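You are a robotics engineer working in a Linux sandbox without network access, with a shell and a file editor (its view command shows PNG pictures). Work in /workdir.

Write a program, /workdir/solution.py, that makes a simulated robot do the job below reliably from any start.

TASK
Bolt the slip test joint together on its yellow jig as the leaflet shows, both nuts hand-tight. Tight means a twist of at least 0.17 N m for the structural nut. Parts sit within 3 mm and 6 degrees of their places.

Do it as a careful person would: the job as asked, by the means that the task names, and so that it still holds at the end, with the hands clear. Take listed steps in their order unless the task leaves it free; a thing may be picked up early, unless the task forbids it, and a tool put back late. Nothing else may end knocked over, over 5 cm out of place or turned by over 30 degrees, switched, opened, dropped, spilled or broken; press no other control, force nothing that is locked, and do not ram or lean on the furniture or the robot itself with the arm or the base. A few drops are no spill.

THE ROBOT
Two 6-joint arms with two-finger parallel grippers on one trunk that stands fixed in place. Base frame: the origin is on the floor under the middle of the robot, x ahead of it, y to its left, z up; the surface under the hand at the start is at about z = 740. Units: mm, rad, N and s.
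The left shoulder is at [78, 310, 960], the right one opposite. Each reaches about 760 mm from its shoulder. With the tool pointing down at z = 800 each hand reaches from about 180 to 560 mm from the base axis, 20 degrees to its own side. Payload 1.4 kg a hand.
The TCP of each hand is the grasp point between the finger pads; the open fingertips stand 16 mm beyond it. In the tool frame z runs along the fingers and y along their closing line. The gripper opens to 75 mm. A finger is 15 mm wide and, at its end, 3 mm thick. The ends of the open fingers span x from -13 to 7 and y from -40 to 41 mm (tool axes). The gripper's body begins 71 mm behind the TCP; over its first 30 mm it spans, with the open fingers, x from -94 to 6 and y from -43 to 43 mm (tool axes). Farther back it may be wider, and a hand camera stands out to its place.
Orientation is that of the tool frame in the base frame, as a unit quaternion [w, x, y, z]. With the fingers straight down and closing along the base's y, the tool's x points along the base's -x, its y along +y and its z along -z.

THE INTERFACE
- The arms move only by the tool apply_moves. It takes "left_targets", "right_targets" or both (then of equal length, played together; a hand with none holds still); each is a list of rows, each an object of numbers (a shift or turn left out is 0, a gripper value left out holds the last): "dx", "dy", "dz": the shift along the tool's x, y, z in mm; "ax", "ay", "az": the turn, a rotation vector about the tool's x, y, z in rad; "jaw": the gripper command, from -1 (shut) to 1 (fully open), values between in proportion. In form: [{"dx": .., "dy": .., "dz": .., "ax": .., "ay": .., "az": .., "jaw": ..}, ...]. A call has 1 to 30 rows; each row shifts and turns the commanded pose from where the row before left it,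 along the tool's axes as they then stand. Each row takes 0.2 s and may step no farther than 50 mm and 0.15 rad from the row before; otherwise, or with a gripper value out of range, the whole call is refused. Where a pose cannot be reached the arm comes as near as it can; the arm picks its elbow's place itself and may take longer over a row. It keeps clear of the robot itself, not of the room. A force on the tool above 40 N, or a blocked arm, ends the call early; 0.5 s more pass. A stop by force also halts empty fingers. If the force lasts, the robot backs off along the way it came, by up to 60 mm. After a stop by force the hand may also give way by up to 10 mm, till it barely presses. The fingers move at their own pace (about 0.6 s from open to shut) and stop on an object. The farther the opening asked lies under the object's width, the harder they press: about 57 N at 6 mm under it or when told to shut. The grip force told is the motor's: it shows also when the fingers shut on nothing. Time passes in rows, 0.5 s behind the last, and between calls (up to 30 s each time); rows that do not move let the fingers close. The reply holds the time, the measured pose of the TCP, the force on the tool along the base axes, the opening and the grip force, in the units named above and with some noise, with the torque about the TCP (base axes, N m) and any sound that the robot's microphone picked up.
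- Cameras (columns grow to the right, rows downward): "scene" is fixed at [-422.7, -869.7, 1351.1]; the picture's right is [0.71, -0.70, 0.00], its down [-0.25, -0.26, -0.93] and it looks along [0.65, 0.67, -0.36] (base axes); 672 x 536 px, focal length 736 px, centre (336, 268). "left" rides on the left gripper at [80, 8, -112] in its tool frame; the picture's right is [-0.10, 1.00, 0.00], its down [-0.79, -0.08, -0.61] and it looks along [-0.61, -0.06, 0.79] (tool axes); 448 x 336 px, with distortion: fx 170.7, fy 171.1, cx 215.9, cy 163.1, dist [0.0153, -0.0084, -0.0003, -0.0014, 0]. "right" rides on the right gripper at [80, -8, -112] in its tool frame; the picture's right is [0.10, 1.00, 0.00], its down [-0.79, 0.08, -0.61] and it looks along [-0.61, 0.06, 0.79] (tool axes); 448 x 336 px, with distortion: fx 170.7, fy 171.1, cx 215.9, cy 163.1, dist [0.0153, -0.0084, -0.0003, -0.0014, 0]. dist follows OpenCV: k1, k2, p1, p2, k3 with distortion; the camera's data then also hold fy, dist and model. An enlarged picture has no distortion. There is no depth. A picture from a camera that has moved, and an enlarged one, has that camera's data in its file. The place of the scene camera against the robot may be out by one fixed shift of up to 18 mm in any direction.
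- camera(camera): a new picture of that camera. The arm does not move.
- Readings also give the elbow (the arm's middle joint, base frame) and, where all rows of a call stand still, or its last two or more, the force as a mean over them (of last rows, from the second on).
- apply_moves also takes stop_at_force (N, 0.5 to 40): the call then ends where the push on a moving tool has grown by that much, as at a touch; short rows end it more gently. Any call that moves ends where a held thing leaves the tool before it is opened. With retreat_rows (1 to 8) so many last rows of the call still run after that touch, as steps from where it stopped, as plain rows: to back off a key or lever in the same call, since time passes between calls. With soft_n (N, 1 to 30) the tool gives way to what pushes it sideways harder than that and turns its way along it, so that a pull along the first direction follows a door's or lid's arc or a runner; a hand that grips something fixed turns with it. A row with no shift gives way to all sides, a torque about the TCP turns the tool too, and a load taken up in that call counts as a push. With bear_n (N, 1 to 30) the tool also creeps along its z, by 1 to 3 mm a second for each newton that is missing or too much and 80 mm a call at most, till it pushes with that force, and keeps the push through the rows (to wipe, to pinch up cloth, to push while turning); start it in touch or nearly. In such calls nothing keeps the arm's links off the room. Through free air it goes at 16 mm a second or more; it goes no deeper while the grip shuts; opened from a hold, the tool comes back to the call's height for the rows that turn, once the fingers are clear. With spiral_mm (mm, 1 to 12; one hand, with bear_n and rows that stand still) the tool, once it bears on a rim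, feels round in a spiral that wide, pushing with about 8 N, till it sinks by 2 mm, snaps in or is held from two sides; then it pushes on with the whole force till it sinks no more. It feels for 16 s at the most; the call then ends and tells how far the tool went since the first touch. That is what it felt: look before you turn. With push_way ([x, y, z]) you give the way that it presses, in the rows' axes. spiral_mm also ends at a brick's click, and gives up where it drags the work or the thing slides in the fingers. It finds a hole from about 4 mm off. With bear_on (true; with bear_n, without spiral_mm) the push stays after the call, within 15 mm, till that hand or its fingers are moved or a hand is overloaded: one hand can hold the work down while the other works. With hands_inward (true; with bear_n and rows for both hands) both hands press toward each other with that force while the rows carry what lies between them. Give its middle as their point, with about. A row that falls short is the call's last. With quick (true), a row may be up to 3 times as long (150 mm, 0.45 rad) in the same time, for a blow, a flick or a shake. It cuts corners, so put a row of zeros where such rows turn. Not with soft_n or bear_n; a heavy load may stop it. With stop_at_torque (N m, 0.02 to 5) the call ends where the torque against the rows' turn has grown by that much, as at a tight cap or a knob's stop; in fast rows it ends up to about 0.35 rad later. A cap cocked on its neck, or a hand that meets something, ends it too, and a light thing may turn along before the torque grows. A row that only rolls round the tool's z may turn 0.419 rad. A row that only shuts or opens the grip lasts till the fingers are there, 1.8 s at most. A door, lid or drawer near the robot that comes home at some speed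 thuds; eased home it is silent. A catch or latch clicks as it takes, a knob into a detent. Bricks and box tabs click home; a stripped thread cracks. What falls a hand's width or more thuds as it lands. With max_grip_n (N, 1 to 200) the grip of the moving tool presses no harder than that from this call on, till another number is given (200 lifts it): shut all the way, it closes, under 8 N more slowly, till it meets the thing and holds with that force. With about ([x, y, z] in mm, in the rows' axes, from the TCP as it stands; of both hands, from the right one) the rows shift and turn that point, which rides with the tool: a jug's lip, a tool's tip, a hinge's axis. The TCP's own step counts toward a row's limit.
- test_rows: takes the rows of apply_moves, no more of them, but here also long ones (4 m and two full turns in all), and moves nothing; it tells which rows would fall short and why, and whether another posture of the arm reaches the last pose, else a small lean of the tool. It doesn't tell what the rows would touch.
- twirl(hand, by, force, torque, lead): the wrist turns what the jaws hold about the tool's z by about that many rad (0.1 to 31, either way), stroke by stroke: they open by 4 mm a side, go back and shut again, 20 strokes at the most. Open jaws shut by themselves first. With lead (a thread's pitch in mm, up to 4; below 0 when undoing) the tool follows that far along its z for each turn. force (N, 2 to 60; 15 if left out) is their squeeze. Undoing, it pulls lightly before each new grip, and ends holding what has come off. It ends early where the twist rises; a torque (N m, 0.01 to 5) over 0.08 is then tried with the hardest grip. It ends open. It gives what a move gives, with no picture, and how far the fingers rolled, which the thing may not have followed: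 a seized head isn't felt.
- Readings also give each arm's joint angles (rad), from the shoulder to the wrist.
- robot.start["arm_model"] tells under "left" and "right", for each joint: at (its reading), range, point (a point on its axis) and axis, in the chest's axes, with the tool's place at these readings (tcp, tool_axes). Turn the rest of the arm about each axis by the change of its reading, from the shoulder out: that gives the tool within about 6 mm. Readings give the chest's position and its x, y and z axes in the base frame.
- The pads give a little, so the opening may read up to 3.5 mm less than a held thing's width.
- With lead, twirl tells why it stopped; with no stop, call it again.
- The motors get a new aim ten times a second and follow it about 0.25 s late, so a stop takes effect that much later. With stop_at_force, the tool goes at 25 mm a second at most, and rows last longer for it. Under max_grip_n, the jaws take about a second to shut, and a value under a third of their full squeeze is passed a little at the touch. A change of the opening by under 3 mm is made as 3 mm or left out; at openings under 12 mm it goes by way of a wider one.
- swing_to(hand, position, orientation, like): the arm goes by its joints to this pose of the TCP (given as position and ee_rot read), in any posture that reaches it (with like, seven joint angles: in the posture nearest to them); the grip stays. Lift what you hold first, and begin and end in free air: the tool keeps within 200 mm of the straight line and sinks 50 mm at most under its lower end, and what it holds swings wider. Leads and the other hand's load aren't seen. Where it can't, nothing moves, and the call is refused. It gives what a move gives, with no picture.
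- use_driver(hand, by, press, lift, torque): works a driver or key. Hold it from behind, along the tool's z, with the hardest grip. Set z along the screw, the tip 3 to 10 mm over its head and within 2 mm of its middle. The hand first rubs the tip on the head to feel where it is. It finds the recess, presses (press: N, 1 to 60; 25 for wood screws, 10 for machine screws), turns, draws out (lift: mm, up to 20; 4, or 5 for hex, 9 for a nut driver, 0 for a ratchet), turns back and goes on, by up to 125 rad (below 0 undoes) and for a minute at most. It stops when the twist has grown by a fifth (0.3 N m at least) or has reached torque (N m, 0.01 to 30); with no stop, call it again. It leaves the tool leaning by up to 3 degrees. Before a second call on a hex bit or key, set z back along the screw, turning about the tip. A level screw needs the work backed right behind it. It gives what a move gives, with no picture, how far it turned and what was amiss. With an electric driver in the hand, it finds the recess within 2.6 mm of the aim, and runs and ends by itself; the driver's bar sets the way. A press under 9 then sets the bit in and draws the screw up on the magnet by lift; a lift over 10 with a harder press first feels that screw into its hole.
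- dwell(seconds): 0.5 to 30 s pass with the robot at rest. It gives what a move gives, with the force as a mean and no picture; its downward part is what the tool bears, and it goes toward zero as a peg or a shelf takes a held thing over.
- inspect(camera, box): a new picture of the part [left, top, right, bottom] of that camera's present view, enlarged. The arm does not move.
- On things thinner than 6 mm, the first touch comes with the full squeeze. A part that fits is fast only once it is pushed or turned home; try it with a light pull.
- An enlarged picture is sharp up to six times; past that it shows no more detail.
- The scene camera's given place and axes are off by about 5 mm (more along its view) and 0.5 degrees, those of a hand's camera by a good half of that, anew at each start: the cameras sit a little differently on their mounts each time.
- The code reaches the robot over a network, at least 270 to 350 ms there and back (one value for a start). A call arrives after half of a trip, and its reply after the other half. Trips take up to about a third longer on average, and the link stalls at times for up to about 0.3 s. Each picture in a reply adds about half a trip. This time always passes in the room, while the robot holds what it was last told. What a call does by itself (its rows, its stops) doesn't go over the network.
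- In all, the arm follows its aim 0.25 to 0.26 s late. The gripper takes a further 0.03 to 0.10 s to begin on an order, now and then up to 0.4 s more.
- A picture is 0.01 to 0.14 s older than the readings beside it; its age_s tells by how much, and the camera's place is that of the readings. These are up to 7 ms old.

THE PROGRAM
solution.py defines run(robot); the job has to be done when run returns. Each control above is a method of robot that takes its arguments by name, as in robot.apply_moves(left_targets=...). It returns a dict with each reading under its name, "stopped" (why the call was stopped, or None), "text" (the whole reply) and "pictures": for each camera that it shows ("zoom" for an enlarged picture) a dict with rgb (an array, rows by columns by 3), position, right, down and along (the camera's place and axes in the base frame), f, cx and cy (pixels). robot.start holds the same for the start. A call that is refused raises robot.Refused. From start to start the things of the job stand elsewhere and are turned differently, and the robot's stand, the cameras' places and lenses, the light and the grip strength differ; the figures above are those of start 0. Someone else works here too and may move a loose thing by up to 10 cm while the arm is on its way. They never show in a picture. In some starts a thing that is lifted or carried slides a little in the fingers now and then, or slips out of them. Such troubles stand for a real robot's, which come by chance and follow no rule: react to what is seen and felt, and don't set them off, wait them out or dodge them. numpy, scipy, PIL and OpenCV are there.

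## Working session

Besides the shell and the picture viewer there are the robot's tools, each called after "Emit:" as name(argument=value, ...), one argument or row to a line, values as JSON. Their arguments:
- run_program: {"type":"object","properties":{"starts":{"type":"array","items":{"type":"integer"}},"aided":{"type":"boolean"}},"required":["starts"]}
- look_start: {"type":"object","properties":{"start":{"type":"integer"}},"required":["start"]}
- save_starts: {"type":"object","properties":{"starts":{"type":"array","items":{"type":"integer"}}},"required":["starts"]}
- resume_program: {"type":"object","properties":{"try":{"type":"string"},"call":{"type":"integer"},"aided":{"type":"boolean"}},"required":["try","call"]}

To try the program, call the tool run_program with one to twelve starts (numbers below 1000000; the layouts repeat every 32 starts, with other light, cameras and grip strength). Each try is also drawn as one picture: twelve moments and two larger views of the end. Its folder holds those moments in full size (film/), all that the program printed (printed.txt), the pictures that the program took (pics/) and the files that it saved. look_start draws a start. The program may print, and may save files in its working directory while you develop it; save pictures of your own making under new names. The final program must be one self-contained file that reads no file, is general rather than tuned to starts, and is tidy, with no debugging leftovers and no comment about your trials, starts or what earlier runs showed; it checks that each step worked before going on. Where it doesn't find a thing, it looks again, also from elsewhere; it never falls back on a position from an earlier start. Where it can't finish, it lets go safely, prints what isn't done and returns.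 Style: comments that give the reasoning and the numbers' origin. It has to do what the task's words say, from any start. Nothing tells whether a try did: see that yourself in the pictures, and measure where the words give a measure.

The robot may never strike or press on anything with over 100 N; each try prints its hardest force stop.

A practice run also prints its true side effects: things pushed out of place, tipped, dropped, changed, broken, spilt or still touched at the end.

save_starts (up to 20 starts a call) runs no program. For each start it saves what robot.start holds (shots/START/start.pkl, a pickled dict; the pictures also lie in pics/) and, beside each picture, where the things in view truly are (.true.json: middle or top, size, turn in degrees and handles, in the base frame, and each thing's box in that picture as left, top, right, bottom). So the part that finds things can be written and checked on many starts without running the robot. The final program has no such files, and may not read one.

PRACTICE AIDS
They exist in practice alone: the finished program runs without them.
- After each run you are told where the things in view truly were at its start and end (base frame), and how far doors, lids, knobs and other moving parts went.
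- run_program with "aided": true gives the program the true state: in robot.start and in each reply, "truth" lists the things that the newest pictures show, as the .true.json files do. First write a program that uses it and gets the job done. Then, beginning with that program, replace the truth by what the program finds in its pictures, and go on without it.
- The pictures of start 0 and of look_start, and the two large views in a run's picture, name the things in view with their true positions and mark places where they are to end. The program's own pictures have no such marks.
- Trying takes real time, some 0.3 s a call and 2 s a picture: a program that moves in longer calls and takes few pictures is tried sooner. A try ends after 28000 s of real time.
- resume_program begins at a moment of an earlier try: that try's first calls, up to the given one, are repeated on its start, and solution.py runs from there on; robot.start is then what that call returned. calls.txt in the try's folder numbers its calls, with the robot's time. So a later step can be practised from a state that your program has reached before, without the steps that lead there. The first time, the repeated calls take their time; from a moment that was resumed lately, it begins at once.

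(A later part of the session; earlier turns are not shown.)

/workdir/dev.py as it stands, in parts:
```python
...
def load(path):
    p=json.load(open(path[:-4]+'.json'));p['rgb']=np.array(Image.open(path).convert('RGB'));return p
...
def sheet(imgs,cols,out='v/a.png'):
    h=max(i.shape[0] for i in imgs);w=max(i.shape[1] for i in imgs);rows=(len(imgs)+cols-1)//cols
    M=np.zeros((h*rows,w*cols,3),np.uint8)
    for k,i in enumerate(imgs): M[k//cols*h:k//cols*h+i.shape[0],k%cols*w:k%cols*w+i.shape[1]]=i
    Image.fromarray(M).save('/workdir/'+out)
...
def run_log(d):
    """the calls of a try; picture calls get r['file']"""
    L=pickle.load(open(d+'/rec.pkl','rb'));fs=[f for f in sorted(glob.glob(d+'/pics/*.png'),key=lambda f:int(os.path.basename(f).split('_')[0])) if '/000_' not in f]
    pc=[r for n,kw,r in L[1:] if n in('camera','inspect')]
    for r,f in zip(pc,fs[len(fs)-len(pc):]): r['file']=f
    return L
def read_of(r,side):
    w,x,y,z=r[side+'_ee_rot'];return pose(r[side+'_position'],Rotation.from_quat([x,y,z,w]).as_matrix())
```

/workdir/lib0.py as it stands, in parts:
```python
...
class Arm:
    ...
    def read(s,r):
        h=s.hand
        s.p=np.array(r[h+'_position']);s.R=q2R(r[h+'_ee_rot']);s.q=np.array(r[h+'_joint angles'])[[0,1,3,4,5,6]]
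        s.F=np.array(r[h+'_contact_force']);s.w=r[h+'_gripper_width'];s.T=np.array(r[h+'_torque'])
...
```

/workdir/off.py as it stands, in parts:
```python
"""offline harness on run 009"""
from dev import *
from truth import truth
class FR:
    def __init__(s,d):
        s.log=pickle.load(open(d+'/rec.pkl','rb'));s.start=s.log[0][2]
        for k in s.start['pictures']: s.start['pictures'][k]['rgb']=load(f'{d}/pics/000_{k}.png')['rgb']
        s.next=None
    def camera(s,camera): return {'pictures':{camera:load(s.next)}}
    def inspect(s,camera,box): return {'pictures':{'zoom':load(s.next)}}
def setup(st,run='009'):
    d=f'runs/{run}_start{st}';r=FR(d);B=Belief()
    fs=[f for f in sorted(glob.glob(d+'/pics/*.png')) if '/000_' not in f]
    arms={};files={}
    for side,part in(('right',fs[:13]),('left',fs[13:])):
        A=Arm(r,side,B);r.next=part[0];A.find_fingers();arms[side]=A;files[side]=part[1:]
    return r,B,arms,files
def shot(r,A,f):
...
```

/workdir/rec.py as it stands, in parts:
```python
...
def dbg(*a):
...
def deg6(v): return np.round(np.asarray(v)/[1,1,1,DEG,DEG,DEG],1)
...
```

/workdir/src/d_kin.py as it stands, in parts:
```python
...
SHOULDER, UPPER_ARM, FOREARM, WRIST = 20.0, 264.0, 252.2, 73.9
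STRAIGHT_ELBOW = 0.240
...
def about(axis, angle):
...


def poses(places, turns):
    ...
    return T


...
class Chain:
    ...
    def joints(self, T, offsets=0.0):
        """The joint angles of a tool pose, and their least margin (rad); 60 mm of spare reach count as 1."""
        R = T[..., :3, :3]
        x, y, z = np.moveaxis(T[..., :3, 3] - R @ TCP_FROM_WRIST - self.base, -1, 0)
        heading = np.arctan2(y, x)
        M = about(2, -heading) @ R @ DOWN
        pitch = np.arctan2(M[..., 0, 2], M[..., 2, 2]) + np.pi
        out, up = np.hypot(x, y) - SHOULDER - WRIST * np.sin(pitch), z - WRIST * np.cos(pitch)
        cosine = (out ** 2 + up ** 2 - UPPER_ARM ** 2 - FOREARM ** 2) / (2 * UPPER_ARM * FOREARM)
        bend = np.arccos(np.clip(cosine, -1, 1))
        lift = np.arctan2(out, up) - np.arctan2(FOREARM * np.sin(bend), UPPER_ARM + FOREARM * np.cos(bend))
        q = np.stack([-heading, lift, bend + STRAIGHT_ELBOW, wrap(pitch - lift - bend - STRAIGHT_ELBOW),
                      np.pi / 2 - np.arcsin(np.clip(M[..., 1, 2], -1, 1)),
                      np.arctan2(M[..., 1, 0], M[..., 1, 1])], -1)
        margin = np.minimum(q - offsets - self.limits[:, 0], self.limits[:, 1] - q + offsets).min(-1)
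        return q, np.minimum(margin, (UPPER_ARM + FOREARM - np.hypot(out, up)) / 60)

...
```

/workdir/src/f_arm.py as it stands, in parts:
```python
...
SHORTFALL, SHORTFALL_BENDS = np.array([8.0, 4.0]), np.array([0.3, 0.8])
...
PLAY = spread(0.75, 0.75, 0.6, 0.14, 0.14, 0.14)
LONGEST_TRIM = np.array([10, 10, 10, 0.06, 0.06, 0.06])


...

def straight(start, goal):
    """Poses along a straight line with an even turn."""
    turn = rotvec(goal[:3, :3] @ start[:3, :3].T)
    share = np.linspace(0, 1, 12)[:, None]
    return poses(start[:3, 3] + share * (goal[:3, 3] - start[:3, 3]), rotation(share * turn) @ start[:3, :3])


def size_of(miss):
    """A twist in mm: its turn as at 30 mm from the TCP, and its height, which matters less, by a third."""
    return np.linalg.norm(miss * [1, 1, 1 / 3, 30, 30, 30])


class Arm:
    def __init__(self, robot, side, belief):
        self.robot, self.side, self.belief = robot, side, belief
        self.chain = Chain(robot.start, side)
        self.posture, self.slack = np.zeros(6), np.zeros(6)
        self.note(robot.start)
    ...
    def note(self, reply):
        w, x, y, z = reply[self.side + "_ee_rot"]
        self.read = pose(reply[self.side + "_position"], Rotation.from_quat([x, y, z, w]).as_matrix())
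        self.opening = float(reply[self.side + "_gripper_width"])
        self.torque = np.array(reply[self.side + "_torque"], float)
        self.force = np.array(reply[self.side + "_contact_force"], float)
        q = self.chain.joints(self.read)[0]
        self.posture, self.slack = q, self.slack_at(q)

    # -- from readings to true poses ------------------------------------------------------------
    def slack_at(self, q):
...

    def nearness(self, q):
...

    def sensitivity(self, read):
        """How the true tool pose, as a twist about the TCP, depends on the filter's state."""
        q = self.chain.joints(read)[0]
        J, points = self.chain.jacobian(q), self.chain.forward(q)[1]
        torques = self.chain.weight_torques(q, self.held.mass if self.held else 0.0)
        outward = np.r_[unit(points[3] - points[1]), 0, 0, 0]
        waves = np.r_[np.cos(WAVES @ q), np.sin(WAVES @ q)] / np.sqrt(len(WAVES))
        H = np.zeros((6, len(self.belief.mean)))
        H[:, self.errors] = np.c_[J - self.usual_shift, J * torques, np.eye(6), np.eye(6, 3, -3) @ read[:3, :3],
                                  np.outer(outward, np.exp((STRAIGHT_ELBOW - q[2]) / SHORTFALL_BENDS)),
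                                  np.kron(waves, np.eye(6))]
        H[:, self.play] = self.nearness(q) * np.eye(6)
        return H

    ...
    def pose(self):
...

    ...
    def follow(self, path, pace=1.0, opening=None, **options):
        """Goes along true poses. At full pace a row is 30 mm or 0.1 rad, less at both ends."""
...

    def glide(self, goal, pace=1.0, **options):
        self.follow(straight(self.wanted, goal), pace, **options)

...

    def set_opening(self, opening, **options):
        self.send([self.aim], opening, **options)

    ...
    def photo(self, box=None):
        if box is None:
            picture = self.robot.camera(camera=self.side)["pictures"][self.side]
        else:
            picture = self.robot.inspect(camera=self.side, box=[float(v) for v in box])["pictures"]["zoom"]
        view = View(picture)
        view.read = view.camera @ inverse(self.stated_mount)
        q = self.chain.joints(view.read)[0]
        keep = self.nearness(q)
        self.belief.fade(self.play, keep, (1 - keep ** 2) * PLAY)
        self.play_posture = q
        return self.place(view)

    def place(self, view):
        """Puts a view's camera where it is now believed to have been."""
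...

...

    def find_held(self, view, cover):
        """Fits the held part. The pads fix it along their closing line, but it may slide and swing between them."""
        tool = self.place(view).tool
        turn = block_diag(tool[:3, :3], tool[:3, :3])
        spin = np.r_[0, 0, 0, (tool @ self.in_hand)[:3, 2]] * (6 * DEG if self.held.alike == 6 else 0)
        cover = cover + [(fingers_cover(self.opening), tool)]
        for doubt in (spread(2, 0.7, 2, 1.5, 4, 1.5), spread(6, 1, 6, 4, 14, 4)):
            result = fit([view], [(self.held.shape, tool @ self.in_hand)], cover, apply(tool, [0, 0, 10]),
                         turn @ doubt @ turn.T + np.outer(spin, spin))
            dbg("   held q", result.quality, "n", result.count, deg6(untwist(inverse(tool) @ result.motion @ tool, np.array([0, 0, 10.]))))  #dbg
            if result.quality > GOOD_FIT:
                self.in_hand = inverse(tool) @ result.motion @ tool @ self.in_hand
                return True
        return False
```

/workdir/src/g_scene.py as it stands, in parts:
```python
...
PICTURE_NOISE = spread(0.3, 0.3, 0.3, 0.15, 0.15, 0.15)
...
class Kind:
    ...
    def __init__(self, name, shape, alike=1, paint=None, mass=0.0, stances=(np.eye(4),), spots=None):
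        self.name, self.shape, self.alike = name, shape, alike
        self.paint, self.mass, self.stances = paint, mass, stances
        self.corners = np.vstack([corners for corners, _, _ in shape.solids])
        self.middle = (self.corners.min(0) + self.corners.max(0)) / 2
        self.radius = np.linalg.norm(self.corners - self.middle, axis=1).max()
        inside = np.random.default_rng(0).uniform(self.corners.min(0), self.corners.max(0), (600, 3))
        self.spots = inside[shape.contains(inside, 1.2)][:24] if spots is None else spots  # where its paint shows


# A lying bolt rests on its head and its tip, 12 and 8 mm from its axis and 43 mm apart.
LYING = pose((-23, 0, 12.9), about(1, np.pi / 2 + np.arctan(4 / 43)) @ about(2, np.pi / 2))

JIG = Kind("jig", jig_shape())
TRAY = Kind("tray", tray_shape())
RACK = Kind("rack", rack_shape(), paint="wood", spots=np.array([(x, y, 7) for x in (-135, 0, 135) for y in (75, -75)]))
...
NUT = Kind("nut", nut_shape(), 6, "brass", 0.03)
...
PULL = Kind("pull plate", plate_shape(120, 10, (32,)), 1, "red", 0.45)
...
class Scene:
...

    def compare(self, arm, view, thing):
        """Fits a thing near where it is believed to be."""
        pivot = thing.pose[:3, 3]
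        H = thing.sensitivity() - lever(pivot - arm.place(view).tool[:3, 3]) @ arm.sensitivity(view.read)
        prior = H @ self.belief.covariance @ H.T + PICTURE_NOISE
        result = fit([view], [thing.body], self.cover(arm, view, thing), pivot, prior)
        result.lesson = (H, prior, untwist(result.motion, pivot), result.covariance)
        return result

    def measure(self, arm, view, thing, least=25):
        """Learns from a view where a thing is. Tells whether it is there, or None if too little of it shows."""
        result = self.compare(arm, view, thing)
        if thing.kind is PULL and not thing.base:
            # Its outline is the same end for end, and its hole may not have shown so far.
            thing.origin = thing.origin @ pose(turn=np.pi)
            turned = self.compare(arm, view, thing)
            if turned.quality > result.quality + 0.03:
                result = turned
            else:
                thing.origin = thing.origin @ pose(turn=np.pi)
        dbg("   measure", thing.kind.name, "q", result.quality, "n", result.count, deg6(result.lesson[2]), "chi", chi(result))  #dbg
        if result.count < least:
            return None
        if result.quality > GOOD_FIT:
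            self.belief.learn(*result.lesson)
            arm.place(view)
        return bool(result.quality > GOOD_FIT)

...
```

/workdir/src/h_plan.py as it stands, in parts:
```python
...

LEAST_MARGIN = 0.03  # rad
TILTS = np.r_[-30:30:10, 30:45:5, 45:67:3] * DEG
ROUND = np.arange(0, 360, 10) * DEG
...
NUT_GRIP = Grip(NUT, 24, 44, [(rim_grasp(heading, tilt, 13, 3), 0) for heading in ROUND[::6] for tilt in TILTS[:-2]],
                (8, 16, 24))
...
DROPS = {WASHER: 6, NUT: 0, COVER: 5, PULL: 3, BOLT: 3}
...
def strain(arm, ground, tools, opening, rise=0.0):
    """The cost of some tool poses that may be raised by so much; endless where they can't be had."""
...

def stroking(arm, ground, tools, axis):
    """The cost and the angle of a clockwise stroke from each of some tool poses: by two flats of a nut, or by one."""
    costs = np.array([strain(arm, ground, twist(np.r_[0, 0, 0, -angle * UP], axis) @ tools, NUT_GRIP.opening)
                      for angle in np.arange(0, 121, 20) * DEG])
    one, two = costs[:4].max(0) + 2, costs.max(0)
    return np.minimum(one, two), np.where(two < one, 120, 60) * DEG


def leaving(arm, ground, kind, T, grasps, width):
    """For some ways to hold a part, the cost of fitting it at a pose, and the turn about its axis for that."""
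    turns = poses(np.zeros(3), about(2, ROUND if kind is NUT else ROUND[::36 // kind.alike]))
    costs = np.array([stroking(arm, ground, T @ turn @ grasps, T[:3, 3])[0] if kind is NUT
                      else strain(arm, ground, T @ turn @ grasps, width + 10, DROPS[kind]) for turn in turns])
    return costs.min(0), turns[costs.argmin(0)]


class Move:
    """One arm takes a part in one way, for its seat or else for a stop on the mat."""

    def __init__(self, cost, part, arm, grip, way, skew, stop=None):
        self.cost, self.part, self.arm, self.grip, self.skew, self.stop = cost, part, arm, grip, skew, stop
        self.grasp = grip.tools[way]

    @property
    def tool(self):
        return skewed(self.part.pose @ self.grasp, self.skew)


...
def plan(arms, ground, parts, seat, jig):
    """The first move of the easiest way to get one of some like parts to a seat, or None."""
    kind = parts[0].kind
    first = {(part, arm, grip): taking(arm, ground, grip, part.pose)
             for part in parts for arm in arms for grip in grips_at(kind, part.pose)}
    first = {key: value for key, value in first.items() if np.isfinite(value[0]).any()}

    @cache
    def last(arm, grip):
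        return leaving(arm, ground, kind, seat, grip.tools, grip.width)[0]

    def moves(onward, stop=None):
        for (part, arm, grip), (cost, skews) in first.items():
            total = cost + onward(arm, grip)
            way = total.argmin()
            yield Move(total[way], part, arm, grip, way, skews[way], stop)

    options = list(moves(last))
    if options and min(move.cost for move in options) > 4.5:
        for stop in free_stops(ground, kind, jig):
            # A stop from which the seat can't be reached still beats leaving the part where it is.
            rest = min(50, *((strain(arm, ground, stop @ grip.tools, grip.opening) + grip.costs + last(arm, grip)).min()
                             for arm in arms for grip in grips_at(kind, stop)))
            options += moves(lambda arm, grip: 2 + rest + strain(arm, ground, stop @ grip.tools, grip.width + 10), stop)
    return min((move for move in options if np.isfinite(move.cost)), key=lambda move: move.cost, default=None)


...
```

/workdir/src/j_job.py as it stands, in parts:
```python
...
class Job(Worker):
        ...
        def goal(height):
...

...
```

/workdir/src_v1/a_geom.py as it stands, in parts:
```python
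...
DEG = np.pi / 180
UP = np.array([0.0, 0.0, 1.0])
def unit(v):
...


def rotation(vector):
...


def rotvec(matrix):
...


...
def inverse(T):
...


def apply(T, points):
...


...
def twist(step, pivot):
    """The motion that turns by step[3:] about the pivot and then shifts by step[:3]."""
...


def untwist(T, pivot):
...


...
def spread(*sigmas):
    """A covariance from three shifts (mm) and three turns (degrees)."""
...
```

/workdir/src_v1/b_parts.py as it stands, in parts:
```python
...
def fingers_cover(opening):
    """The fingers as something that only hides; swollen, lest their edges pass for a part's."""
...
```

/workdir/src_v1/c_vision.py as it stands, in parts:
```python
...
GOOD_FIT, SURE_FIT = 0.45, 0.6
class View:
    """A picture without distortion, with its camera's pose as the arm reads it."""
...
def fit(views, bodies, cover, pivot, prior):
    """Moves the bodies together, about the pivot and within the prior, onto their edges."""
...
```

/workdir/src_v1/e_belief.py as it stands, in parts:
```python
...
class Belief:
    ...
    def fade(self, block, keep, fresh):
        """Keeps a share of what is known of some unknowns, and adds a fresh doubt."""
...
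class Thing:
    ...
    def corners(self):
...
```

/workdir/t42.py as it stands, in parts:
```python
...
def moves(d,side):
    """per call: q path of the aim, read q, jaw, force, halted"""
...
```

```bash
cd /workdir && rm -rf src_v2 && cp -r src src_v2 && python - <<'E'
import re
def sub(f,a,b,n=1):
    s=open(f).read();assert s.count(a)>=1,(f,a);open(f,'w').write(s.replace(a,b) if n==0 else s.replace(a,b,n))
f='src/f_arm.py'
sub(f,'''LONGEST_TRIM = np.array([10, 10, 10, 0.06, 0.06, 0.06])
''','''LONGEST_LEAD = np.array([12, 12, 12, 0.06, 0.06, 0.06])
# How a held part may have moved since the last look: hardly, a little, or far. The pads fix it along their
# closing line, but it may shift and swing between them (tool axes), and slide down (mm) under its weight.
SLIPS = ((spread(0.5, 0.3, 0.5, 0.7, 1.2, 0.7), 0.3), (spread(2, 0.7, 2, 1.5, 4, 1.5), 3),
         (spread(3, 1, 3, 3, 12, 3), 12))
''')
sub(f,'''def straight(start, goal):
    """Poses along a straight line with an even turn."""
    turn = rotvec(goal[:3, :3] @ start[:3, :3].T)
    share = np.linspace(0, 1, 12)[:, None]
    return poses(start[:3, 3] + share * (goal[:3, 3] - start[:3, 3]), rotation(share * turn) @ start[:3, :3])
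''','''def straight(start, goal):
    """Poses along a straight line with an even turn."""
    turn = rotvec(goal[:3, :3] @ start[:3, :3].T)
    share = np.linspace(0, 1, 12)[:, None]
    return poses(start[:3, 3] + share * (goal[:3, 3] - start[:3, 3]), rotation(share * turn) @ start[:3, :3])


def turned(T, angle, axis):
    """Poses turned about the upright through a point."""
    return twist(np.r_[0, 0, 0, angle * UP], axis) @ T


def arc(start, goal, angle, axis):
    """Poses from one to another by way of a turn about the upright through a point."""
    line = straight(start, turned(goal, -angle, axis))
    return np.array([turned(T, share * angle, axis) for share, T in zip(np.linspace(0, 1, len(line)), line)])
''')
sub(f,'''        self.read = pose(reply[self.side + "_position"], Rotation.from_quat([x, y, z, w]).as_matrix())
        self.opening = float(reply[self.side + "_gripper_width"])
        self.torque = np.array(reply[self.side + "_torque"], float)
        self.force = np.array(reply[self.side + "_contact_force"], float)
        q = self.chain.joints(self.read)[0]
        self.posture, self.slack = q, self.slack_at(q)
''','''        self.note_pose(pose(reply[self.side + "_position"], Rotation.from_quat([x, y, z, w]).as_matrix()))
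        self.opening = float(reply[self.side + "_gripper_width"])
        self.torque = np.array(reply[self.side + "_torque"], float)
        self.force = np.array(reply[self.side + "_contact_force"], float)  #dbg

    def note_pose(self, read):
        q = self.chain.joints(read)[0]
        self.read, self.posture, self.slack = read, q, self.slack_at(q)
''')
sub(f,'''        outward = np.r_[unit(points[3] - points[1]), 0, 0, 0]
''','''        outward = np.r_[unit(points[3] - points[1]), 0, 0, 0]
        # The loss of reach is capped, so that each true pose has one reading.
        shortfall = np.exp(-max(q[2] - STRAIGHT_ELBOW, 0.38) / SHORTFALL_BENDS)
''')
sub(f,'''                                  np.outer(outward, np.exp((STRAIGHT_ELBOW - q[2]) / SHORTFALL_BENDS)),
                                  np.kron(waves, np.eye(6))]''','''                                  np.outer(outward, shortfall), np.kron(waves, np.eye(6))]''')
s=open(f).read()
a=s.index('    def glide(self');b=s.index('    def set_opening')
s=s[:a]+'''    def glide(self, *goals, pace=1.0, **options):
        """Goes straight from one true pose to the next."""
        ends = [self.wanted, *goals]
        self.follow(np.concatenate([ends[:1]] + [straight(a, b)[1:] for a, b in zip(ends, goals)]), pace, **options)

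    def miss(self, goal):
        now = self.pose
        return untwist(goal @ inverse(now), now[:3, 3])

    def trim(self, gain=0.7):
        """Friction and sag leave the hand some millimetres off its aim; the next aims make up for that.

        Each stop also scatters by most of a millimetre, so one alone isn't fully trusted.
        """
        trail = untwist(self.aim @ inverse(self.read), self.read[:3, 3])
        self.lead = np.clip(self.lead + gain * (trail - self.lead), -LONGEST_LEAD, LONGEST_LEAD)

'''+s[b:]
a=s.index('    def find_held')
s=s[:a]+'''    def find_held(self, view, cover):
        """Fits the held part. A greater slip is believed only where it fits clearly better."""
        tool = self.place(view).tool
        T, pivot = tool @ self.in_hand, apply(tool, [0, 0, 10])
        turn = block_diag(tool[:3, :3], tool[:3, :3])
        spin = np.r_[0, 0, 0, T[:3, 2]] * (4 * DEG if self.held.alike == 6 else 0)
        cover = cover + [(fingers_cover(self.opening), tool)]
        noise = self.held.range_doubt(view, T)
        needed, found = GOOD_FIT, False
        for (shift, slide), content in zip(SLIPS, (0.8, 0.55, 0)):
            doubt = turn @ shift @ turn.T + spread(0, 0, slide, 0, 0, 0) + np.outer(spin, spin)
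            result = fit([view], [(self.held.shape, T)], cover, pivot, doubt + noise)
            dbg("   held q", result.quality, "n", result.count, deg6(untwist(inverse(tool) @ result.motion @ tool, np.array([0, 0, 10.]))), "slide", slide, "*" * int(result.quality > needed))  #dbg
            if result.quality > needed and result.count > 25:
                step = doubt @ np.linalg.solve(doubt + noise, untwist(result.motion, pivot))
                self.in_hand = inverse(tool) @ twist(step, pivot) @ T
                needed, found = result.quality + 0.07, True
            if result.quality > content:
                break
        return found
'''
open(f,'w').write(s)
sub(f,'''        q = self.chain.joints(view.read)[0]
        keep = self.nearness(q)
        self.belief.fade(self.play, keep, (1 - keep ** 2) * PLAY)
        self.play_posture = q
''','''        self.note_pose(view.read)
        keep = self.nearness(self.posture)
        self.belief.fade(self.play, keep, (1 - keep ** 2) * PLAY)
        self.play_posture = self.posture
''')
f='src/g_scene.py'
sub(f,'''else spots  # where its paint shows
''','''else spots  # where its paint shows

    def range_doubt(self, view, T):
        """Blur makes a thing look half a millimetre wider or narrower, and so nearer or farther."""
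        sight = apply(T, self.middle) - view.camera[:3, 3]
        error = np.r_[sight * 0.5 / np.ptp(self.corners[:, :2], axis=0).min(), 0, 0, 0]
        return np.outer(error, error) if self.mass else 0
''')
sub(f,'''    def compare(self, arm, view, thing):''','''    def compare(self, arm, view, thing, noise=0):''')
sub(f,'''H.T + PICTURE_NOISE''','''H.T + PICTURE_NOISE + noise''')
sub(f,'''        result = self.compare(arm, view, thing)
        if thing.kind is PULL''','''        noise = thing.kind.range_doubt(view, thing.pose)
        result = self.compare(arm, view, thing, noise)
        if thing.kind is PULL''')
sub(f,'''            turned = self.compare(arm, view, thing)
            if turned.quality > result.quality + 0.03:
                result = turned''','''            other = self.compare(arm, view, thing, noise)
            if other.quality > result.quality + 0.03:
                result = other''')
E
grep -v "home \|travel" runs/010_start0/dbg.txt | awk '$1>=56 && $1<=92' | cut -c1-140
```

```text
 57  115.8    held q 0.72 n 151 [1.4, -0.2, -1.5, -0.8, -0.3, -1.3]
 57  115.8    measure jig q 0.86 n 585 [0.4, -0.6, -0.4, 0.0, 0.1, -0.2] chi 2.61
 57  115.8   lowered to 0.2 miss [1.3, 2.7, -0.2, -0.1, -0.3, -1.4] F [-10.9, -4.2, -0.3]
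 59  117.9    held q 0.72 n 146 [0.0, -0.2, -0.1, 0.7, -0.2, 1.2]
 59  117.9    measure jig q 0.85 n 583 [-0.9, 1.6, -0.4, -0.1, 0.0, -0.0] chi 5.28
 59  117.9   lowered to -1.0 miss [1.3, 0.6, -1.1, -0.1, -0.3, 1.1] F [-9.9, -6.2, 2.1]
 62  122.2    measure jig q 0.75 n 536 [1.6, -1.6, 1.1, 0.2, -0.0, -0.0] chi 4.77
 62  122.2    measure bolt q 0.76 n 353 [-0.2, -1.7, 1.7, -0.7, 0.2, -1.2] chi 1.85
 62  122.2 confirm bolt 30 True [-0.1, -1.3, 1.7, -0.7, 0.3, -1.2]
 62  122.2 CHECKPOINT 1
 62  122.2 take bolt [733.94, -253.01, 750.34] right cost 7.44 ht -2/40 skew [0.0, 0.0] stop
 64  130.9    measure jig q 0.82 n 22 [-1.4, -0.3, -0.7, -0.0, 0.1, -0.0] chi 1.08
 64  130.9    measure tray q 0.97 n 154 [-0.1, -2.7, -2.8, -0.2, 0.0, -0.0] chi 3.06
 64  130.9    measure rack q 0.0 n 0 [0.0, 0.0, 0.0, 0.0, 0.0, 0.0] chi 0.0
 65  130.9    measure bolt q 0.8 n 346 [1.0, -0.0, -0.3, -0.1, 0.7, -0.0] chi 2.2
 67  134.4    measure bolt q 0.1 n 306 [-0.2, -0.3, 0.6, -0.2, 0.0, 0.1] chi 1.07
 67  134.4    measure bolt q 0.23 n 278 [-7.1, 7.1, 0.5, -0.8, 0.1, 1.0] chi 1.86
 68  137.5 SETBACK a bolt isn't where it was
 70  140.9    measure jig q 0.71 n 587 [-1.0, 0.9, -0.1, -0.1, -0.0, 0.1] chi 1.36
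 70  140.9    measure tray q 0.9 n 138 [0.1, 0.2, -0.1, 0.0, -0.0, 0.0] chi 0.4
 70  140.9    measure rack q 0.78 n 38 [0.2, -0.3, -0.6, 0.0, 0.1, -0.1] chi 1.01
 71  140.9    measure jig q 0.0 n 0 [0.0, 0.0, 0.0, 0.0, 0.0, 0.0] chi 0.0
 71  140.9    measure tray q 0.91 n 167 [0.1, 0.2, -0.2, 0.1, -0.0, 0.1] chi 0.8
 71  140.9    measure bolt q 0.72 n 50 [0.7, 1.9, 0.0, -0.0, 0.0, -2.3] chi 0.46
 71  140.9   new bolt q 0.72 [706.39, -252.12, 752.93] 90.0 95.31
 71  140.9 take bolt [733.9, -253.22, 750.36] right cost 7.44 ht -2/40 skew [0.0, 0.0] stop
 73  150.8    measure jig q 0.83 n 25 [0.4, -0.8, -0.7, -0.0, -0.0, 0.0] chi 1.06
 73  150.8    measure tray q 0.97 n 156 [0.5, -0.9, -0.8, -0.1, -0.0, -0.1] chi 1.45
 73  150.8    measure rack q 0.0 n 0 [0.0, 0.0, 0.0, 0.0, 0.0, 0.0] chi 0.0
 74  150.8    measure bolt q 0.8 n 345 [0.1, -0.2, 0.1, -0.0, 0.4, -0.1] chi 1.45
 76  154.0    measure bolt q 0.1 n 305 [0.2, -0.5, 1.0, -0.2, -0.0, 0.0] chi 1.28
 76  154.0    measure bolt q 0.29 n 266 [-4.7, 7.0, 0.3, -0.7, -0.1, 5.0] chi 1.66
 77  157.1 SETBACK a bolt isn't where it was
 79  160.3    measure jig q 0.72 n 578 [-3.6, 0.9, -1.7, -0.1, 0.2, 0.1] chi 4.01
 79  160.3    measure tray q 0.88 n 141 [-0.4, 0.1, -0.4, 0.1, 0.1, -0.0] chi 1.05
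 79  160.3    measure rack q 0.75 n 39 [0.2, -0.3, -0.6, 0.0, 0.1, -0.2] chi 1.11
 80  160.3    measure jig q 0.0 n 0 [0.0, 0.0, 0.0, 0.0, 0.0, 0.0] chi 0.0
 80  160.3    measure tray q 0.88 n 163 [1.4, 0.1, 1.3, -0.1, -0.5, 0.1] chi 4.53
 80  160.3    measure bolt q 0.77 n 52 [-1.1, -0.2, 0.0, -0.0, 0.0, 0.8] chi 0.23
 80  160.3   new bolt q 0.77 [709.8, -252.54, 752.91] 86.62 95.31
 80  160.3 take bolt [737.3, -253.78, 750.35] right cost 7.55 ht -2/44 skew [0.0, 0.0] stop
 82  169.9    measure jig q 0.84 n 21 [0.0, -0.5, -0.6, -0.0, -0.0, 0.0] chi 0.79
 82  169.9    measure tray q 0.96 n 154 [-0.0, -0.5, -0.8, 0.0, 0.0, -0.1] chi 1.16
 82  169.9    measure rack q 0.0 n 0 [0.0, 0.0, 0.0, 0.0, 0.0, 0.0] chi 0.0
 83  169.9    measure bolt q 0.78 n 338 [-3.3, 0.3, 0.2, -0.0, 0.4, 0.1] chi 2.61
 85  173.2    measure bolt q 0.72 n 239 [1.6, 0.2, -1.4, -0.1, -0.2, 0.2] chi 3.11
 85  173.2   at 15 miss [3.2, -0.0, -1.7, -0.0, -0.5, 0.2] F [-13.4, -0.1, 1.9]
 88  175.9    measure bolt q 0.67 n 255 [0.3, -0.1, -0.3, -0.0, -0.1, 0.2] chi 1.41
 88  175.9   at 15 miss [-0.7, -0.0, 0.4, 0.0, 0.2, 0.2] F [4.3, 1.6, 1.4]
 90  178.4    measure bolt q 0.66 n 186 [0.2, 0.1, -0.6, -0.1, 0.3, 0.1] chi 2.26
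 90  178.4   at 0 miss [-1.2, -0.1, 0.1, -0.0, 0.2, 0.2] F [-8.1, -1.1, 2.0]
```

```bash
cd /workdir && python - <<'E'
exec(open('/workdir/dev.py').read())
L=run_log('runs/010_start0');ch=Chain(L[0][2],'right')
for i in (63,66,72,75,81,84,89): r=L[i][2];print(i,r['right_position'],ch.joints(read_of(r,'right'))[0],r['stopped'])
sheet([np.array(Image.open(L[i][2]['file']).convert('RGB')) for i in (65,67,85)],3)
E
```

```text
63 [669.7, -265.2, 814.4] [-0.09  1.1   0.89  0.51  1.46 -0.  ] None
66 [689.9, -265.8, 760.3] [-0.09  1.38  0.54  0.61  1.45 -0.01] None
72 [669.4, -266.9, 814.9] [-0.09  1.1   0.89  0.51  1.45 -0.  ] None
75 [688.8, -267.9, 760.8] [-0.08  1.37  0.56  0.61  1.45 -0.  ] None
81 [670.0, -266.8, 810.1] [-0.09  1.06  1.02  0.38  1.44  0.  ] None
84 [692.9, -267.9, 767.5] [-0.08  1.25  0.83  0.37  1.45  0.  ] None
89 [697.7, -267.8, 750.1] [-0.08  1.3   0.8   0.34  1.45  0.01] None
```

View /workdir/v/a.png

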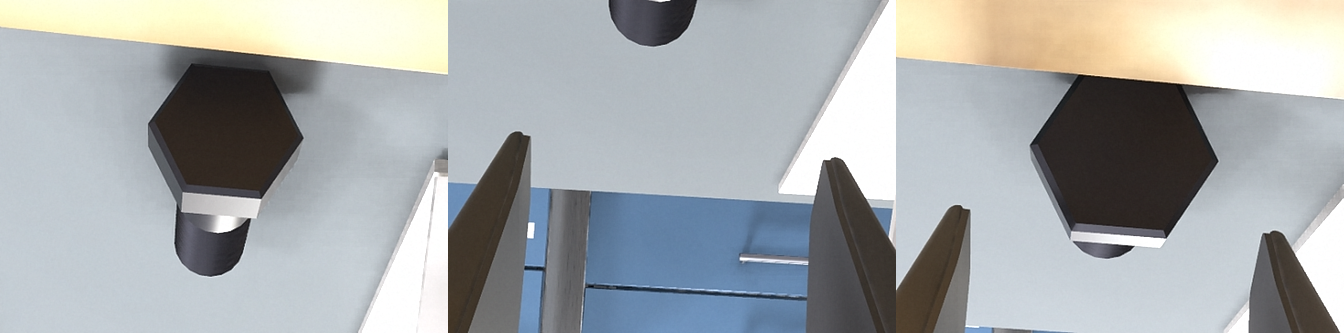

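```bash
cd /workdir && python - <<'E'
exec(open('/workdir/dev.py').read())
L=run_log('runs/010_start0');ch=Chain(L[0][2],'right')
start=L[0][2];mount=inverse(read_of(start,'right'))@View(dict(start['pictures']['right'],rgb=np.full((336,448,3),99,np.uint8))).camera
for i in (63,66,68,75,84,89):
    r=L[i][2];print(i,r['right_position'],r['right_joint angles'],r['right_contact_force'],r['right_torque'],r['right_elbow'],r['time_s'],len(L[i][1]['right_targets']),[k for k in r if 'reach' in k])
for i in (65,67,76,85):
    r=L[i][2];p=r['pictures']['zoom'];v=View(load(r['file']));print(i,(v.camera@inverse(mount))[:3,3],p.get('age_s'),L[i][1]['box'],v.focal,v.centre,[(t['name'],t['centre']) for t in r['truth'] if 'bolt' in t['name'] or 'nut' in t['name']])
E
ls runs/010_start0/film
```

```text
63 [669.7, -265.2, 814.4] [0.087, 1.101, 0.0, 0.895, 0.508, 1.684, 0.005] [-11.7, -1.8, 0.5] [0.03, 0.06, 0.03] [315.0, -278.0, 1079.0] 130.9 15 []
66 [689.9, -265.8, 760.3] [0.086, 1.379, 0.0, 0.545, 0.609, 1.689, 0.005] [11.9, 1.5, -2.1] [-0.01, 0.13, 0.05] [338.1, -275.9, 1010.0] 134.4 5 []
68 [668.8, -264.1, 815.0] [0.093, 1.134, 0.0, 0.817, 0.581, 1.696, 0.01] [-2.6, -0.6, -2.7] [0.04, -0.04, 0.1] [318.1, -276.0, 1072.1] 137.5 6 []
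75 [688.8, -267.9, 760.8] [0.082, 1.372, 0.0, 0.557, 0.606, 1.689, 0.0] [6.9, 1.0, -1.7] [0.02, 0.07, -0.03] [338.1, -277.0, 1012.1] 154.0 5 []
84 [692.9, -267.9, 767.5] [0.084, 1.246, 0.0, 0.827, 0.374, 1.696, -0.002] [-13.4, -0.1, 1.9] [0.0, 0.1, -0.01] [329.1, -277.1, 1043.9] 173.2 5 []
89 [697.7, -267.8, 750.1] [0.082, 1.299, 0.0, 0.796, 0.34, 1.695, -0.005] [-8.1, -1.1, 2.0] [-0.02, 0.07, -0.03] [332.9, -277.0, 1031.0] 178.4 5 []
65 [ 669.39 -265.07  814.65] 0.124 [178.4145352173433, 76.58976929261411, 253.08120188401, 132.5897692926141] [1021.2 1021.2] [223.9 513.9] [('structural bolt', [550.0, -20.0, 784.0]), ('structural bolt', [722.0, -269.0, 750.0]), ('structural nut', [494.0, -373.0, 754.0]), ('structural nut', [539.0, -373.0, 754.0]), ('bolt board', [568.0, -307.0, 750.0])]
67 [ 693.45 -265.38  765.79] 0.125 [178.15419339125162, 116.92546880411197, 252.82086005791825, 172.92546880411197] [1018.1 1018.1] [225.7 273.7] [('structural bolt', [550.0, -20.0, 784.0]), ('structural bolt', [722.0, -269.0, 750.0]), ('structural nut', [494.0, -373.0, 754.0]), ('structural nut', [539.0, -373.0, 754.0]), ('bolt board', [568.0, -307.0, 750.0])]
76 [ 692.14 -267.39  764.36] 0.116 [180.3150561923277, 117.12950278792027, 254.98172285899432, 173.12950278792027] [1018.1 1018.1] [212.8 272.7] [('structural bolt', [550.0, -20.0, 784.0]), ('structural bolt', [722.0, -269.0, 750.0]), ('structural nut', [494.0, -373.0, 754.0]), ('structural nut', [539.0, -373.0, 754.0]), ('bolt board', [568.0, -307.0, 750.0])]
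85 [ 692.75 -267.81  768.01] 0.124 [179.5070781356062, 104.64064031443522, 254.17374480227284, 160.64064031443522] [1019.7 1019.7] [217.7 347.2] [('structural bolt', [550.0, -20.0, 784.0]), ('structural bolt', [722.0, -269.0, 750.0]), ('structural nut', [494.0, -373.0, 754.0]), ('structural nut', [539.0, -373.0, 754.0]), ('bolt board', [568.0, -307.0, 750.0])]
00_0s.png
01_20s.png
02_44s.png
03_78s.png
04_94s.png
05_116s.png
06_141s.png
07_170s.png
08_211s.png
09_263s.png
10_311s.png
11_361s.png
```

```bash
cd /workdir && (OMP_NUM_THREADS=1 python t30.py $(seq 0 15) > v/p1.txt 2>&1 & OMP_NUM_THREADS=1 python t30.py $(seq 16 31) > v/p2.txt 2>&1; wait); cat v/p1.txt v/p2.txt | sed 's/ hook([^)]*) c[0-9.]* [-0-9/]* m[0-9.]*/ H/; s/\[[0-9]*s\]//' | cut -c1-250; python - <<'E'
exec(open('/workdir/t42.py').read().split("if __name__")[0])
for d in sorted(glob.glob('runs/01[01]_start*')):
    for side in('left','right'):
        ch,o=moves(d,side);print(d[5:],side,[(m['i'],round(float(m['q'][2]),2)) for m in o if m['q'][2]<0.72][:14])
E
```

```text
0: bolt722R c7.5 0/40 m0.44 >mat bolt402L c5.2 59/-35 m0.53; H pull580L c4.3 -83/34 m0.47 sk[7. 0.] >mat pull400R c0.8 89/29 m1.08; cove505L c3.4 -83/53 m0.61 sk[7. 0.]; 
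1: bolt759R c3.8 11/59 m0.37; pull595L c3.7 -71/45 m0.62 sk[21.  0.]; H pull590L c3.9 -70/45 m0.71 sk[21.  0.]; cove435L c3.2 80/39 m0.40 sk[-7.  0.]; nut581R c3.4 -43/45 m0.92; 
2: bolt716R c8.8 0/39 m0.52 sk[  0. -10.] >mat bolt402L c5.2 59/-35 m0.53; H pull581L c3.7 -75/29 m0.60 sk[7. 0.] >mat pull340R c0.9 89/29 m0.92; cove507L c3.1 -82/53 m0.60; 
3: H pull583L c3.9 -77/29 m0.54 sk[7. 0.] >mat pull340R c0.9 89/29 m1.00; cove509L c4.3 -83/19 m0.78 >mat cove340R c2.0 89/35 m0.94; 
4: H pull586L c4.4 -74/47 m0.51 sk[14.  0.]; cove431L c3.8 -81/45 m0.39 sk[7. 0.]; 
5: bolt784R c6.7 0/62 m0.24; H pull582L c4.5 -78/50 m0.57 sk[14.  0.]; cove427L c4.0 -78/45 m0.50 sk[14.  0.]; 
6: H pull583L c3.9 -77/29 m0.52 sk[7. 0.] >mat pull340R c0.9 89/29 m1.00; cove509L c4.3 -83/19 m0.78 >mat cove340R c2.0 89/35 m0.94; 
7: pull587L c3.4 -73/40 m0.66 sk[21.  0.]; H pull582L c5.0 -72/48 m0.68 sk[21.  0.]; cove428L c3.9 72/45 m0.54 sk[-14.   0.]; 
8: pull586L c3.9 -75/34 m0.52 sk[21.  0.]; H pull580L c4.2 -75/45 m0.61 sk[21.  0.]; nut580R c3.4 2/45 m1.19; 
9: H pull583L c3.5 -78/48 m0.60 sk[7. 0.]; cove429L c3.1 -78/45 m0.69 sk[7. 0.]; 
10: pull584L c4.7 -79/45 m0.52 sk[21.  0.]; H pull578L c4.3 72/29 m0.53 sk[-7.  0.] >mat pull400R c1.1 29/35 m1.24; cove426L c3.1 72/45 m0.63 sk[-7.  0.]; 
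11: pull588L c3.5 -75/39 m0.57 sk[21.  0.]; H pull582L c5.0 70/29 m0.50 sk[-14.   0.] >mat pull400R c1.1 29/35 m1.24; cove429L c3.7 77/44 m0.42 sk[-7.  0.]; 
12: pull600L c4.0 -69/45 m0.50 sk[21.  0.]; H pull595L c4.1 -68/48 m0.60 sk[21.  0.]; cove440L c3.1 82/39 m0.43 sk[-7.  0.]; nut590R c3.4 0/45 m1.25; 
13: H pull581L c3.9 -75/47 m0.68 sk[14.  0.]; cove426R c3.2 82/53 m0.46 sk[-7.  0.]; 
14: H pull585L c4.2 -77/47 m0.55 sk[14.  0.]; cove430L c3.8 -83/45 m0.40 sk[7. 0.]; 
15: H pull580L c4.3 -83/34 m0.47 sk[7. 0.] >mat pull400R c0.8 89/29 m1.08; cove505L c3.4 -83/53 m0.60 sk[7. 0.]; 
16: bolt793R c10.8 7/66 m0.20 sk[4. 0.]; H pull586L c4.3 -75/47 m0.54 sk[14.  0.]; cove431L c3.8 -82/45 m0.40 sk[7. 0.]; 
17: pull593L c3.2 -65/35 m0.57 sk[21.  0.]; H pull588L c3.7 -71/45 m0.45 sk[14.  0.]; cove434L c3.2 -79/39 m0.40 sk[7. 0.]; nut521R c3.4 -24/45 m0.98; 
18: pull591L c3.3 -73/40 m0.65 sk[21.  0.]; H pull585L c4.8 -80/47 m0.50 sk[14.  0.]; cove431L c4.1 -79/45 m0.48 sk[14.  0.]; 
19: pull591L c3.1 -79/40 m0.42 sk[14.  0.]; H pull586L c4.4 -79/47 m0.49 sk[14.  0.]; cove431L c3.9 -79/44 m0.53 sk[14.  0.]; 
20: pull590L c3.0 -78/40 m0.44 sk[14.  0.]; H pull585L c4.5 -78/50 m0.57 sk[14.  0.]; cove430L c3.9 -78/45 m0.53 sk[14.  0.]; 
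21: pull598L c3.5 -74/39 m0.42 sk[14.  0.]; H pull593L c3.4 -74/47 m0.49 sk[14.  0.]; cove438L c3.0 -81/39 m0.45 sk[7. 0.]; nut580R c3.4 0/45 m1.19; 
22: pull593L c3.7 -69/45 m0.65 sk[21.  0.]; H pull588L c4.0 -68/45 m0.72 sk[21.  0.]; cove433L c3.2 82/39 m0.40 sk[-7.  0.]; nut580R c3.4 0/45 m1.19; 
23: pull587L c5.8 -73/45 m0.40 sk[21.  0.]; H pull582L c4.8 -73/45 m0.52 sk[21.  0.]; nut580R c3.3 0/45 m1.22; 
24: bolt731R c7.8 0/44 m0.42 >mat bolt402L c5.1 59/-27 m0.57; H pull588L c4.6 -75/34 m0.60 sk[14.  0.] >mat pull400R c0.9 89/29 m1.11; cove513L c4.4 -89/19 m0.71 >mat cove340R c2.0 89/35 m0.94; 
25: H pull589L c4.0 -77/47 m0.59 sk[14.  0.]; cove434L c3.4 -83/45 m0.49 sk[7. 0.]; 
26: H pull586L c4.0 -72/47 m0.65 sk[14.  0.]; cove432L c3.4 -79/44 m0.50 sk[7. 0.]; 
27: bolt772R c7.1 9/62 m0.31; pull595L c4.0 -71/40 m0.53 sk[21.  0.]; H pull590L c4.1 -70/45 m0.59 sk[21.  0.]; nut579R c3.4 -57/45 m0.81; 
28: pull591L c3.9 -72/45 m0.57 sk[21.  0.]; H pull586L c4.0 -72/45 m0.67 sk[21.  0.]; nut534R c3.4 -36/45 m0.98; 
29: H pull583L c4.0 -71/47 m0.64 sk[14.  0.]; cove428L c3.4 -79/45 m0.48 sk[7. 0.]; 
30: H pull588L c3.9 -74/47 m0.69 sk[14.  0.]; cove433L c3.3 -81/45 m0.54 sk[7. 0.]; 
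31: H pull580L c4.5 -79/29 m0.54 sk[14.  0.] >mat pull340R c0.8 89/29 m1.16; cove505L c3.6 -86/53 m0.56 sk[7. 0.]; 
010_start0 left []
010_start0 right [(66, 0.54), (75, 0.56), (195, 0.62), (197, 0.51), (198, 0.49), (200, 0.36), (201, 0.33), (203, 0.34)]
010_start16 left []
010_start16 right []
010_start4 left []
010_start4 right []
010_start7 left [(205, 0.66), (206, 0.4), (209, 0.56), (211, 0.56), (212, 0.55), (214, 0.62), (216, 0.72), (218, 0.69), (219, 0.63), (221, 0.66), (233, 0.36)]
010_start7 right [(110, 0.69), (112, 0.7), (113, 0.7), (120, 0.69), (163, 0.66)]
011_start16 left [(226, 0.7), (237, 0.68), (313, 0.68), (316, 0.68)]
011_start16 right [(90, 0.61), (92, 0.59), (94, 0.6), (95, 0.6), (97, 0.6), (98, 0.6), (100, 0.61), (396, 0.7), (399, 0.69), (401, 0.56), (402, 0.59), (403, 0.61), (405, 0.61), (407, 0.66)]
011_start23 left [(178, 0.65), (205, 0.71)]
011_start23 right [(12, 0.61)]
011_start3 left [(166, 0.6), (168, 0.56), (169, 0.54), (170, 0.58), (172, 0.46), (173, 0.48), (174, 0.49)]
011_start3 right []
011_start7 left []
011_start7 right []
```

```bash
cd /workdir
cat > ed.py <<'E'
def sub(f,a,b):
    f='/workdir/src/'+f if '/' not in f else f
    s=open(f).read();assert s.count(a)==1,(f,s.count(a),a);open(f,'w').write(s.replace(a,b))
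def between(f,a,b,new):
    f='/workdir/src/'+f if '/' not in f else f
    s=open(f).read();i=s.index(a);j=len(s) if b is None else s.index(b,i);open(f,'w').write(s[:i]+new+s[j:])
E
python - <<'E'
from ed import *
sub('d_kin.py','''        """The joint angles of a tool pose, and their least margin (rad); 60 mm of spare reach count as 1."""''',
'''        """The joint angles of a tool pose, and their least margin (rad).

        A nearly straight arm is unsteady, so spare reach counts by its square, with 50 mm as 1 rad.
        """''')
sub('d_kin.py','''np.minimum(margin, (UPPER_ARM + FOREARM - np.hypot(out, up)) / 60)''','''np.minimum(margin, (np.maximum(UPPER_ARM + FOREARM - np.hypot(out, up), 0) / 50) ** 2)''')
sub('h_plan.py','LEAST_MARGIN = 0.03','LEAST_MARGIN = 0.01')
between('h_plan.py','def stroking(','class Move','''def stroking(arm, ground, tools, axis):
    """The cost and the angle of the best clockwise stroke, of up to half a turn, from each of some tool poses."""
    angles = np.arange(0, 181, 15) * DEG
    costs = np.maximum.accumulate([strain(arm, ground, turned(tools, -angle, axis), NUT_GRIP.opening) for angle in angles])
    costs, angles = costs[2:] + 8 / angles[2:, None], angles[2:]
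    return costs.min(0), angles[costs.argmin(0)]


def leaving(arm, ground, kind, T, grasps, width):
    """For some ways to hold a part, the cost of leaving it at a pose, and the turn about its axis for that."""
    turns = poses(np.zeros(3), about(2, ROUND if kind is NUT else ROUND[::36 // kind.alike]))
    costs = np.array([strain(arm, ground, T @ turn @ grasps, NUT_GRIP.opening if kind is NUT else width + 10, DROPS[kind])
                      for turn in turns])
    if kind is NUT:
        # It has to be turned by 90 degrees before it is let go.
        costs = np.max([np.roll(costs, step, 0) for step in range(10)], 0)
    return costs.min(0), turns[costs.argmin(0)]


''')
sub('h_plan.py','''        return leaving(arm, ground, kind, seat, grip.tools, grip.width)[0]
''','''        # Fitting a part takes a steadier hand than picking it up.
        return 1.5 * leaving(arm, ground, kind, seat, grip.tools, grip.width)[0]
''')
sub('h_plan.py','''    if options and min(move.cost for move in options) > 4.5:''','''    if options and min(move.cost for move in options) > 5:''')
sub('h_plan.py','''            rest = min(50, *''','''            rest = min(200, *''')
E
(OMP_NUM_THREADS=1 python t30.py 0 1 2 3 4 5 7 10 > v/p1.txt 2>&1 & OMP_NUM_THREADS=1 python t30.py 12 15 16 17 23 24 27 31 > v/p2.txt 2>&1; wait); cat v/p1.txt v/p2.txt | sed 's/ hook([^)]*) c[0-9.]* [-0-9/]* m[0-9.]*/ H/; s/ sk\[[^]]*\]//g' | cut -c1-330
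```

```text
0: bolt722R c8.3 0/44 m0.70 >mat bolt402L c5.9 59/-35 m0.53; pull585L c3.3 -77/48 m0.74; H pull580L c5.2 -77/34 m0.71 >mat pull400R c1.5 89/40 m0.92; cove505L c5.4 -83/56 m0.55; [20s]
1: bolt759R c6.0 7/59 m0.21; pull595L c4.5 -71/45 m0.56; H pull590L c5.4 -70/51 m0.66; cove435L c4.8 73/53 m0.48; nut497R c3.6 -10/57 m0.63; [18s]
2: bolt716R c9.7 0/43 m0.84 >mat bolt402L c5.9 59/-35 m0.53; H pull581L c4.5 -75/34 m0.72 >mat pull400R c1.5 89/40 m0.92; cove507L c5.2 -82/56 m0.55; [22s]
3: pull588L c3.5 -76/53 m0.62; H pull583L c4.6 -77/34 m0.60 >mat pull400R c1.4 89/29 m1.11; cove509L c5.6 -83/19 m0.78 >mat cove340R c3.3 89/40 m0.88; [16s]
4: cove511L c3.4 -81/47 m0.41; pull591L c4.0 -67/45 m0.78; H pull586L c7.0 -74/39 m0.52 >mat pull400R c1.9 89/45 m0.96; cove431L c4.7 -74/53 m0.54; [15s]
5: bolt784R c11.0 0/65 m0.24; cove507L c3.6 -77/47 m0.54; pull587L c4.0 -71/45 m0.77; H pull582L c6.8 66/35 m0.67 >mat pull400R c1.9 29/45 m1.17; cove427L c5.0 -78/53 m0.46; [16s]
7: cove507L c3.5 79/47 m0.39; pull587L c4.1 -73/45 m0.71; H pull582L c6.6 64/29 m0.62 >mat pull400R c1.9 29/45 m1.17; cove428L c4.8 72/53 m0.51; [14s]
10: bolt751R c4.2 0/59 m0.51; pull584L c6.9 -79/48 m0.57; H pull578L c5.4 65/29 m0.68 >mat pull400R c1.9 29/45 m1.17; cove426L c3.8 72/53 m0.60; [19s]
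12: pull600L c5.2 -69/45 m0.48; H pull595L c5.8 -68/48 m0.53; cove440L c4.6 75/53 m0.53; nut500R c3.6 -59/57 m0.56; [12s]
15: pull585L c3.4 -77/48 m0.73; H pull580L c5.2 -77/34 m0.72 >mat pull400R c1.5 89/40 m0.99; cove505L c5.4 -83/56 m0.54; [13s]
16: bolt793R c34.8 7/66 m0.06; cove511L c3.4 -82/47 m0.41; pull591L c4.0 -69/45 m0.78; H pull586L c6.8 -75/39 m0.54 >mat pull400R c1.9 89/45 m0.96; cove431L c4.7 -75/53 m0.55; [18s]
17: pull593L c3.9 -65/40 m0.63; H pull588L c5.1 -64/48 m0.72; cove434L c4.8 -72/53 m0.48; nut521R c3.4 -24/57 m0.82; [14s]
23: H pull502L c2.9 -80/29 m0.42; hook(was 68.8) c0.8 -4/48 m0.74 pull582L c6.7 71/29 m0.63 >mat pull400R c3.1 29/53 m1.07; cove428L c3.6 86/40 m0.52; nut500L c3.7 -53/56 m0.38; [17s]
24: bolt731R c9.5 0/44 m0.25 >mat bolt402L c5.9 59/-39 m0.60; pull593L c4.1 -76/53 m0.64; H pull588L c5.3 -75/39 m0.75 >mat pull400R c1.4 89/29 m1.11; cove513L c5.7 -89/19 m0.71 >mat cove340R c3.3 89/40 m0.88; [15s]
27: bolt772R c10.4 9/66 m0.32; pull595L c5.2 -71/45 m0.50; H pull590L c6.0 -70/51 m0.57; cove435L c4.5 73/53 m0.58; nut489R c3.6 -57/57 m0.58; [14s]
31: pull585L c3.5 -79/48 m0.72; H pull580L c5.4 -79/34 m0.58 >mat pull400R c1.5 89/40 m0.99; cove505L c5.7 -86/53 m0.50; [12s]
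```

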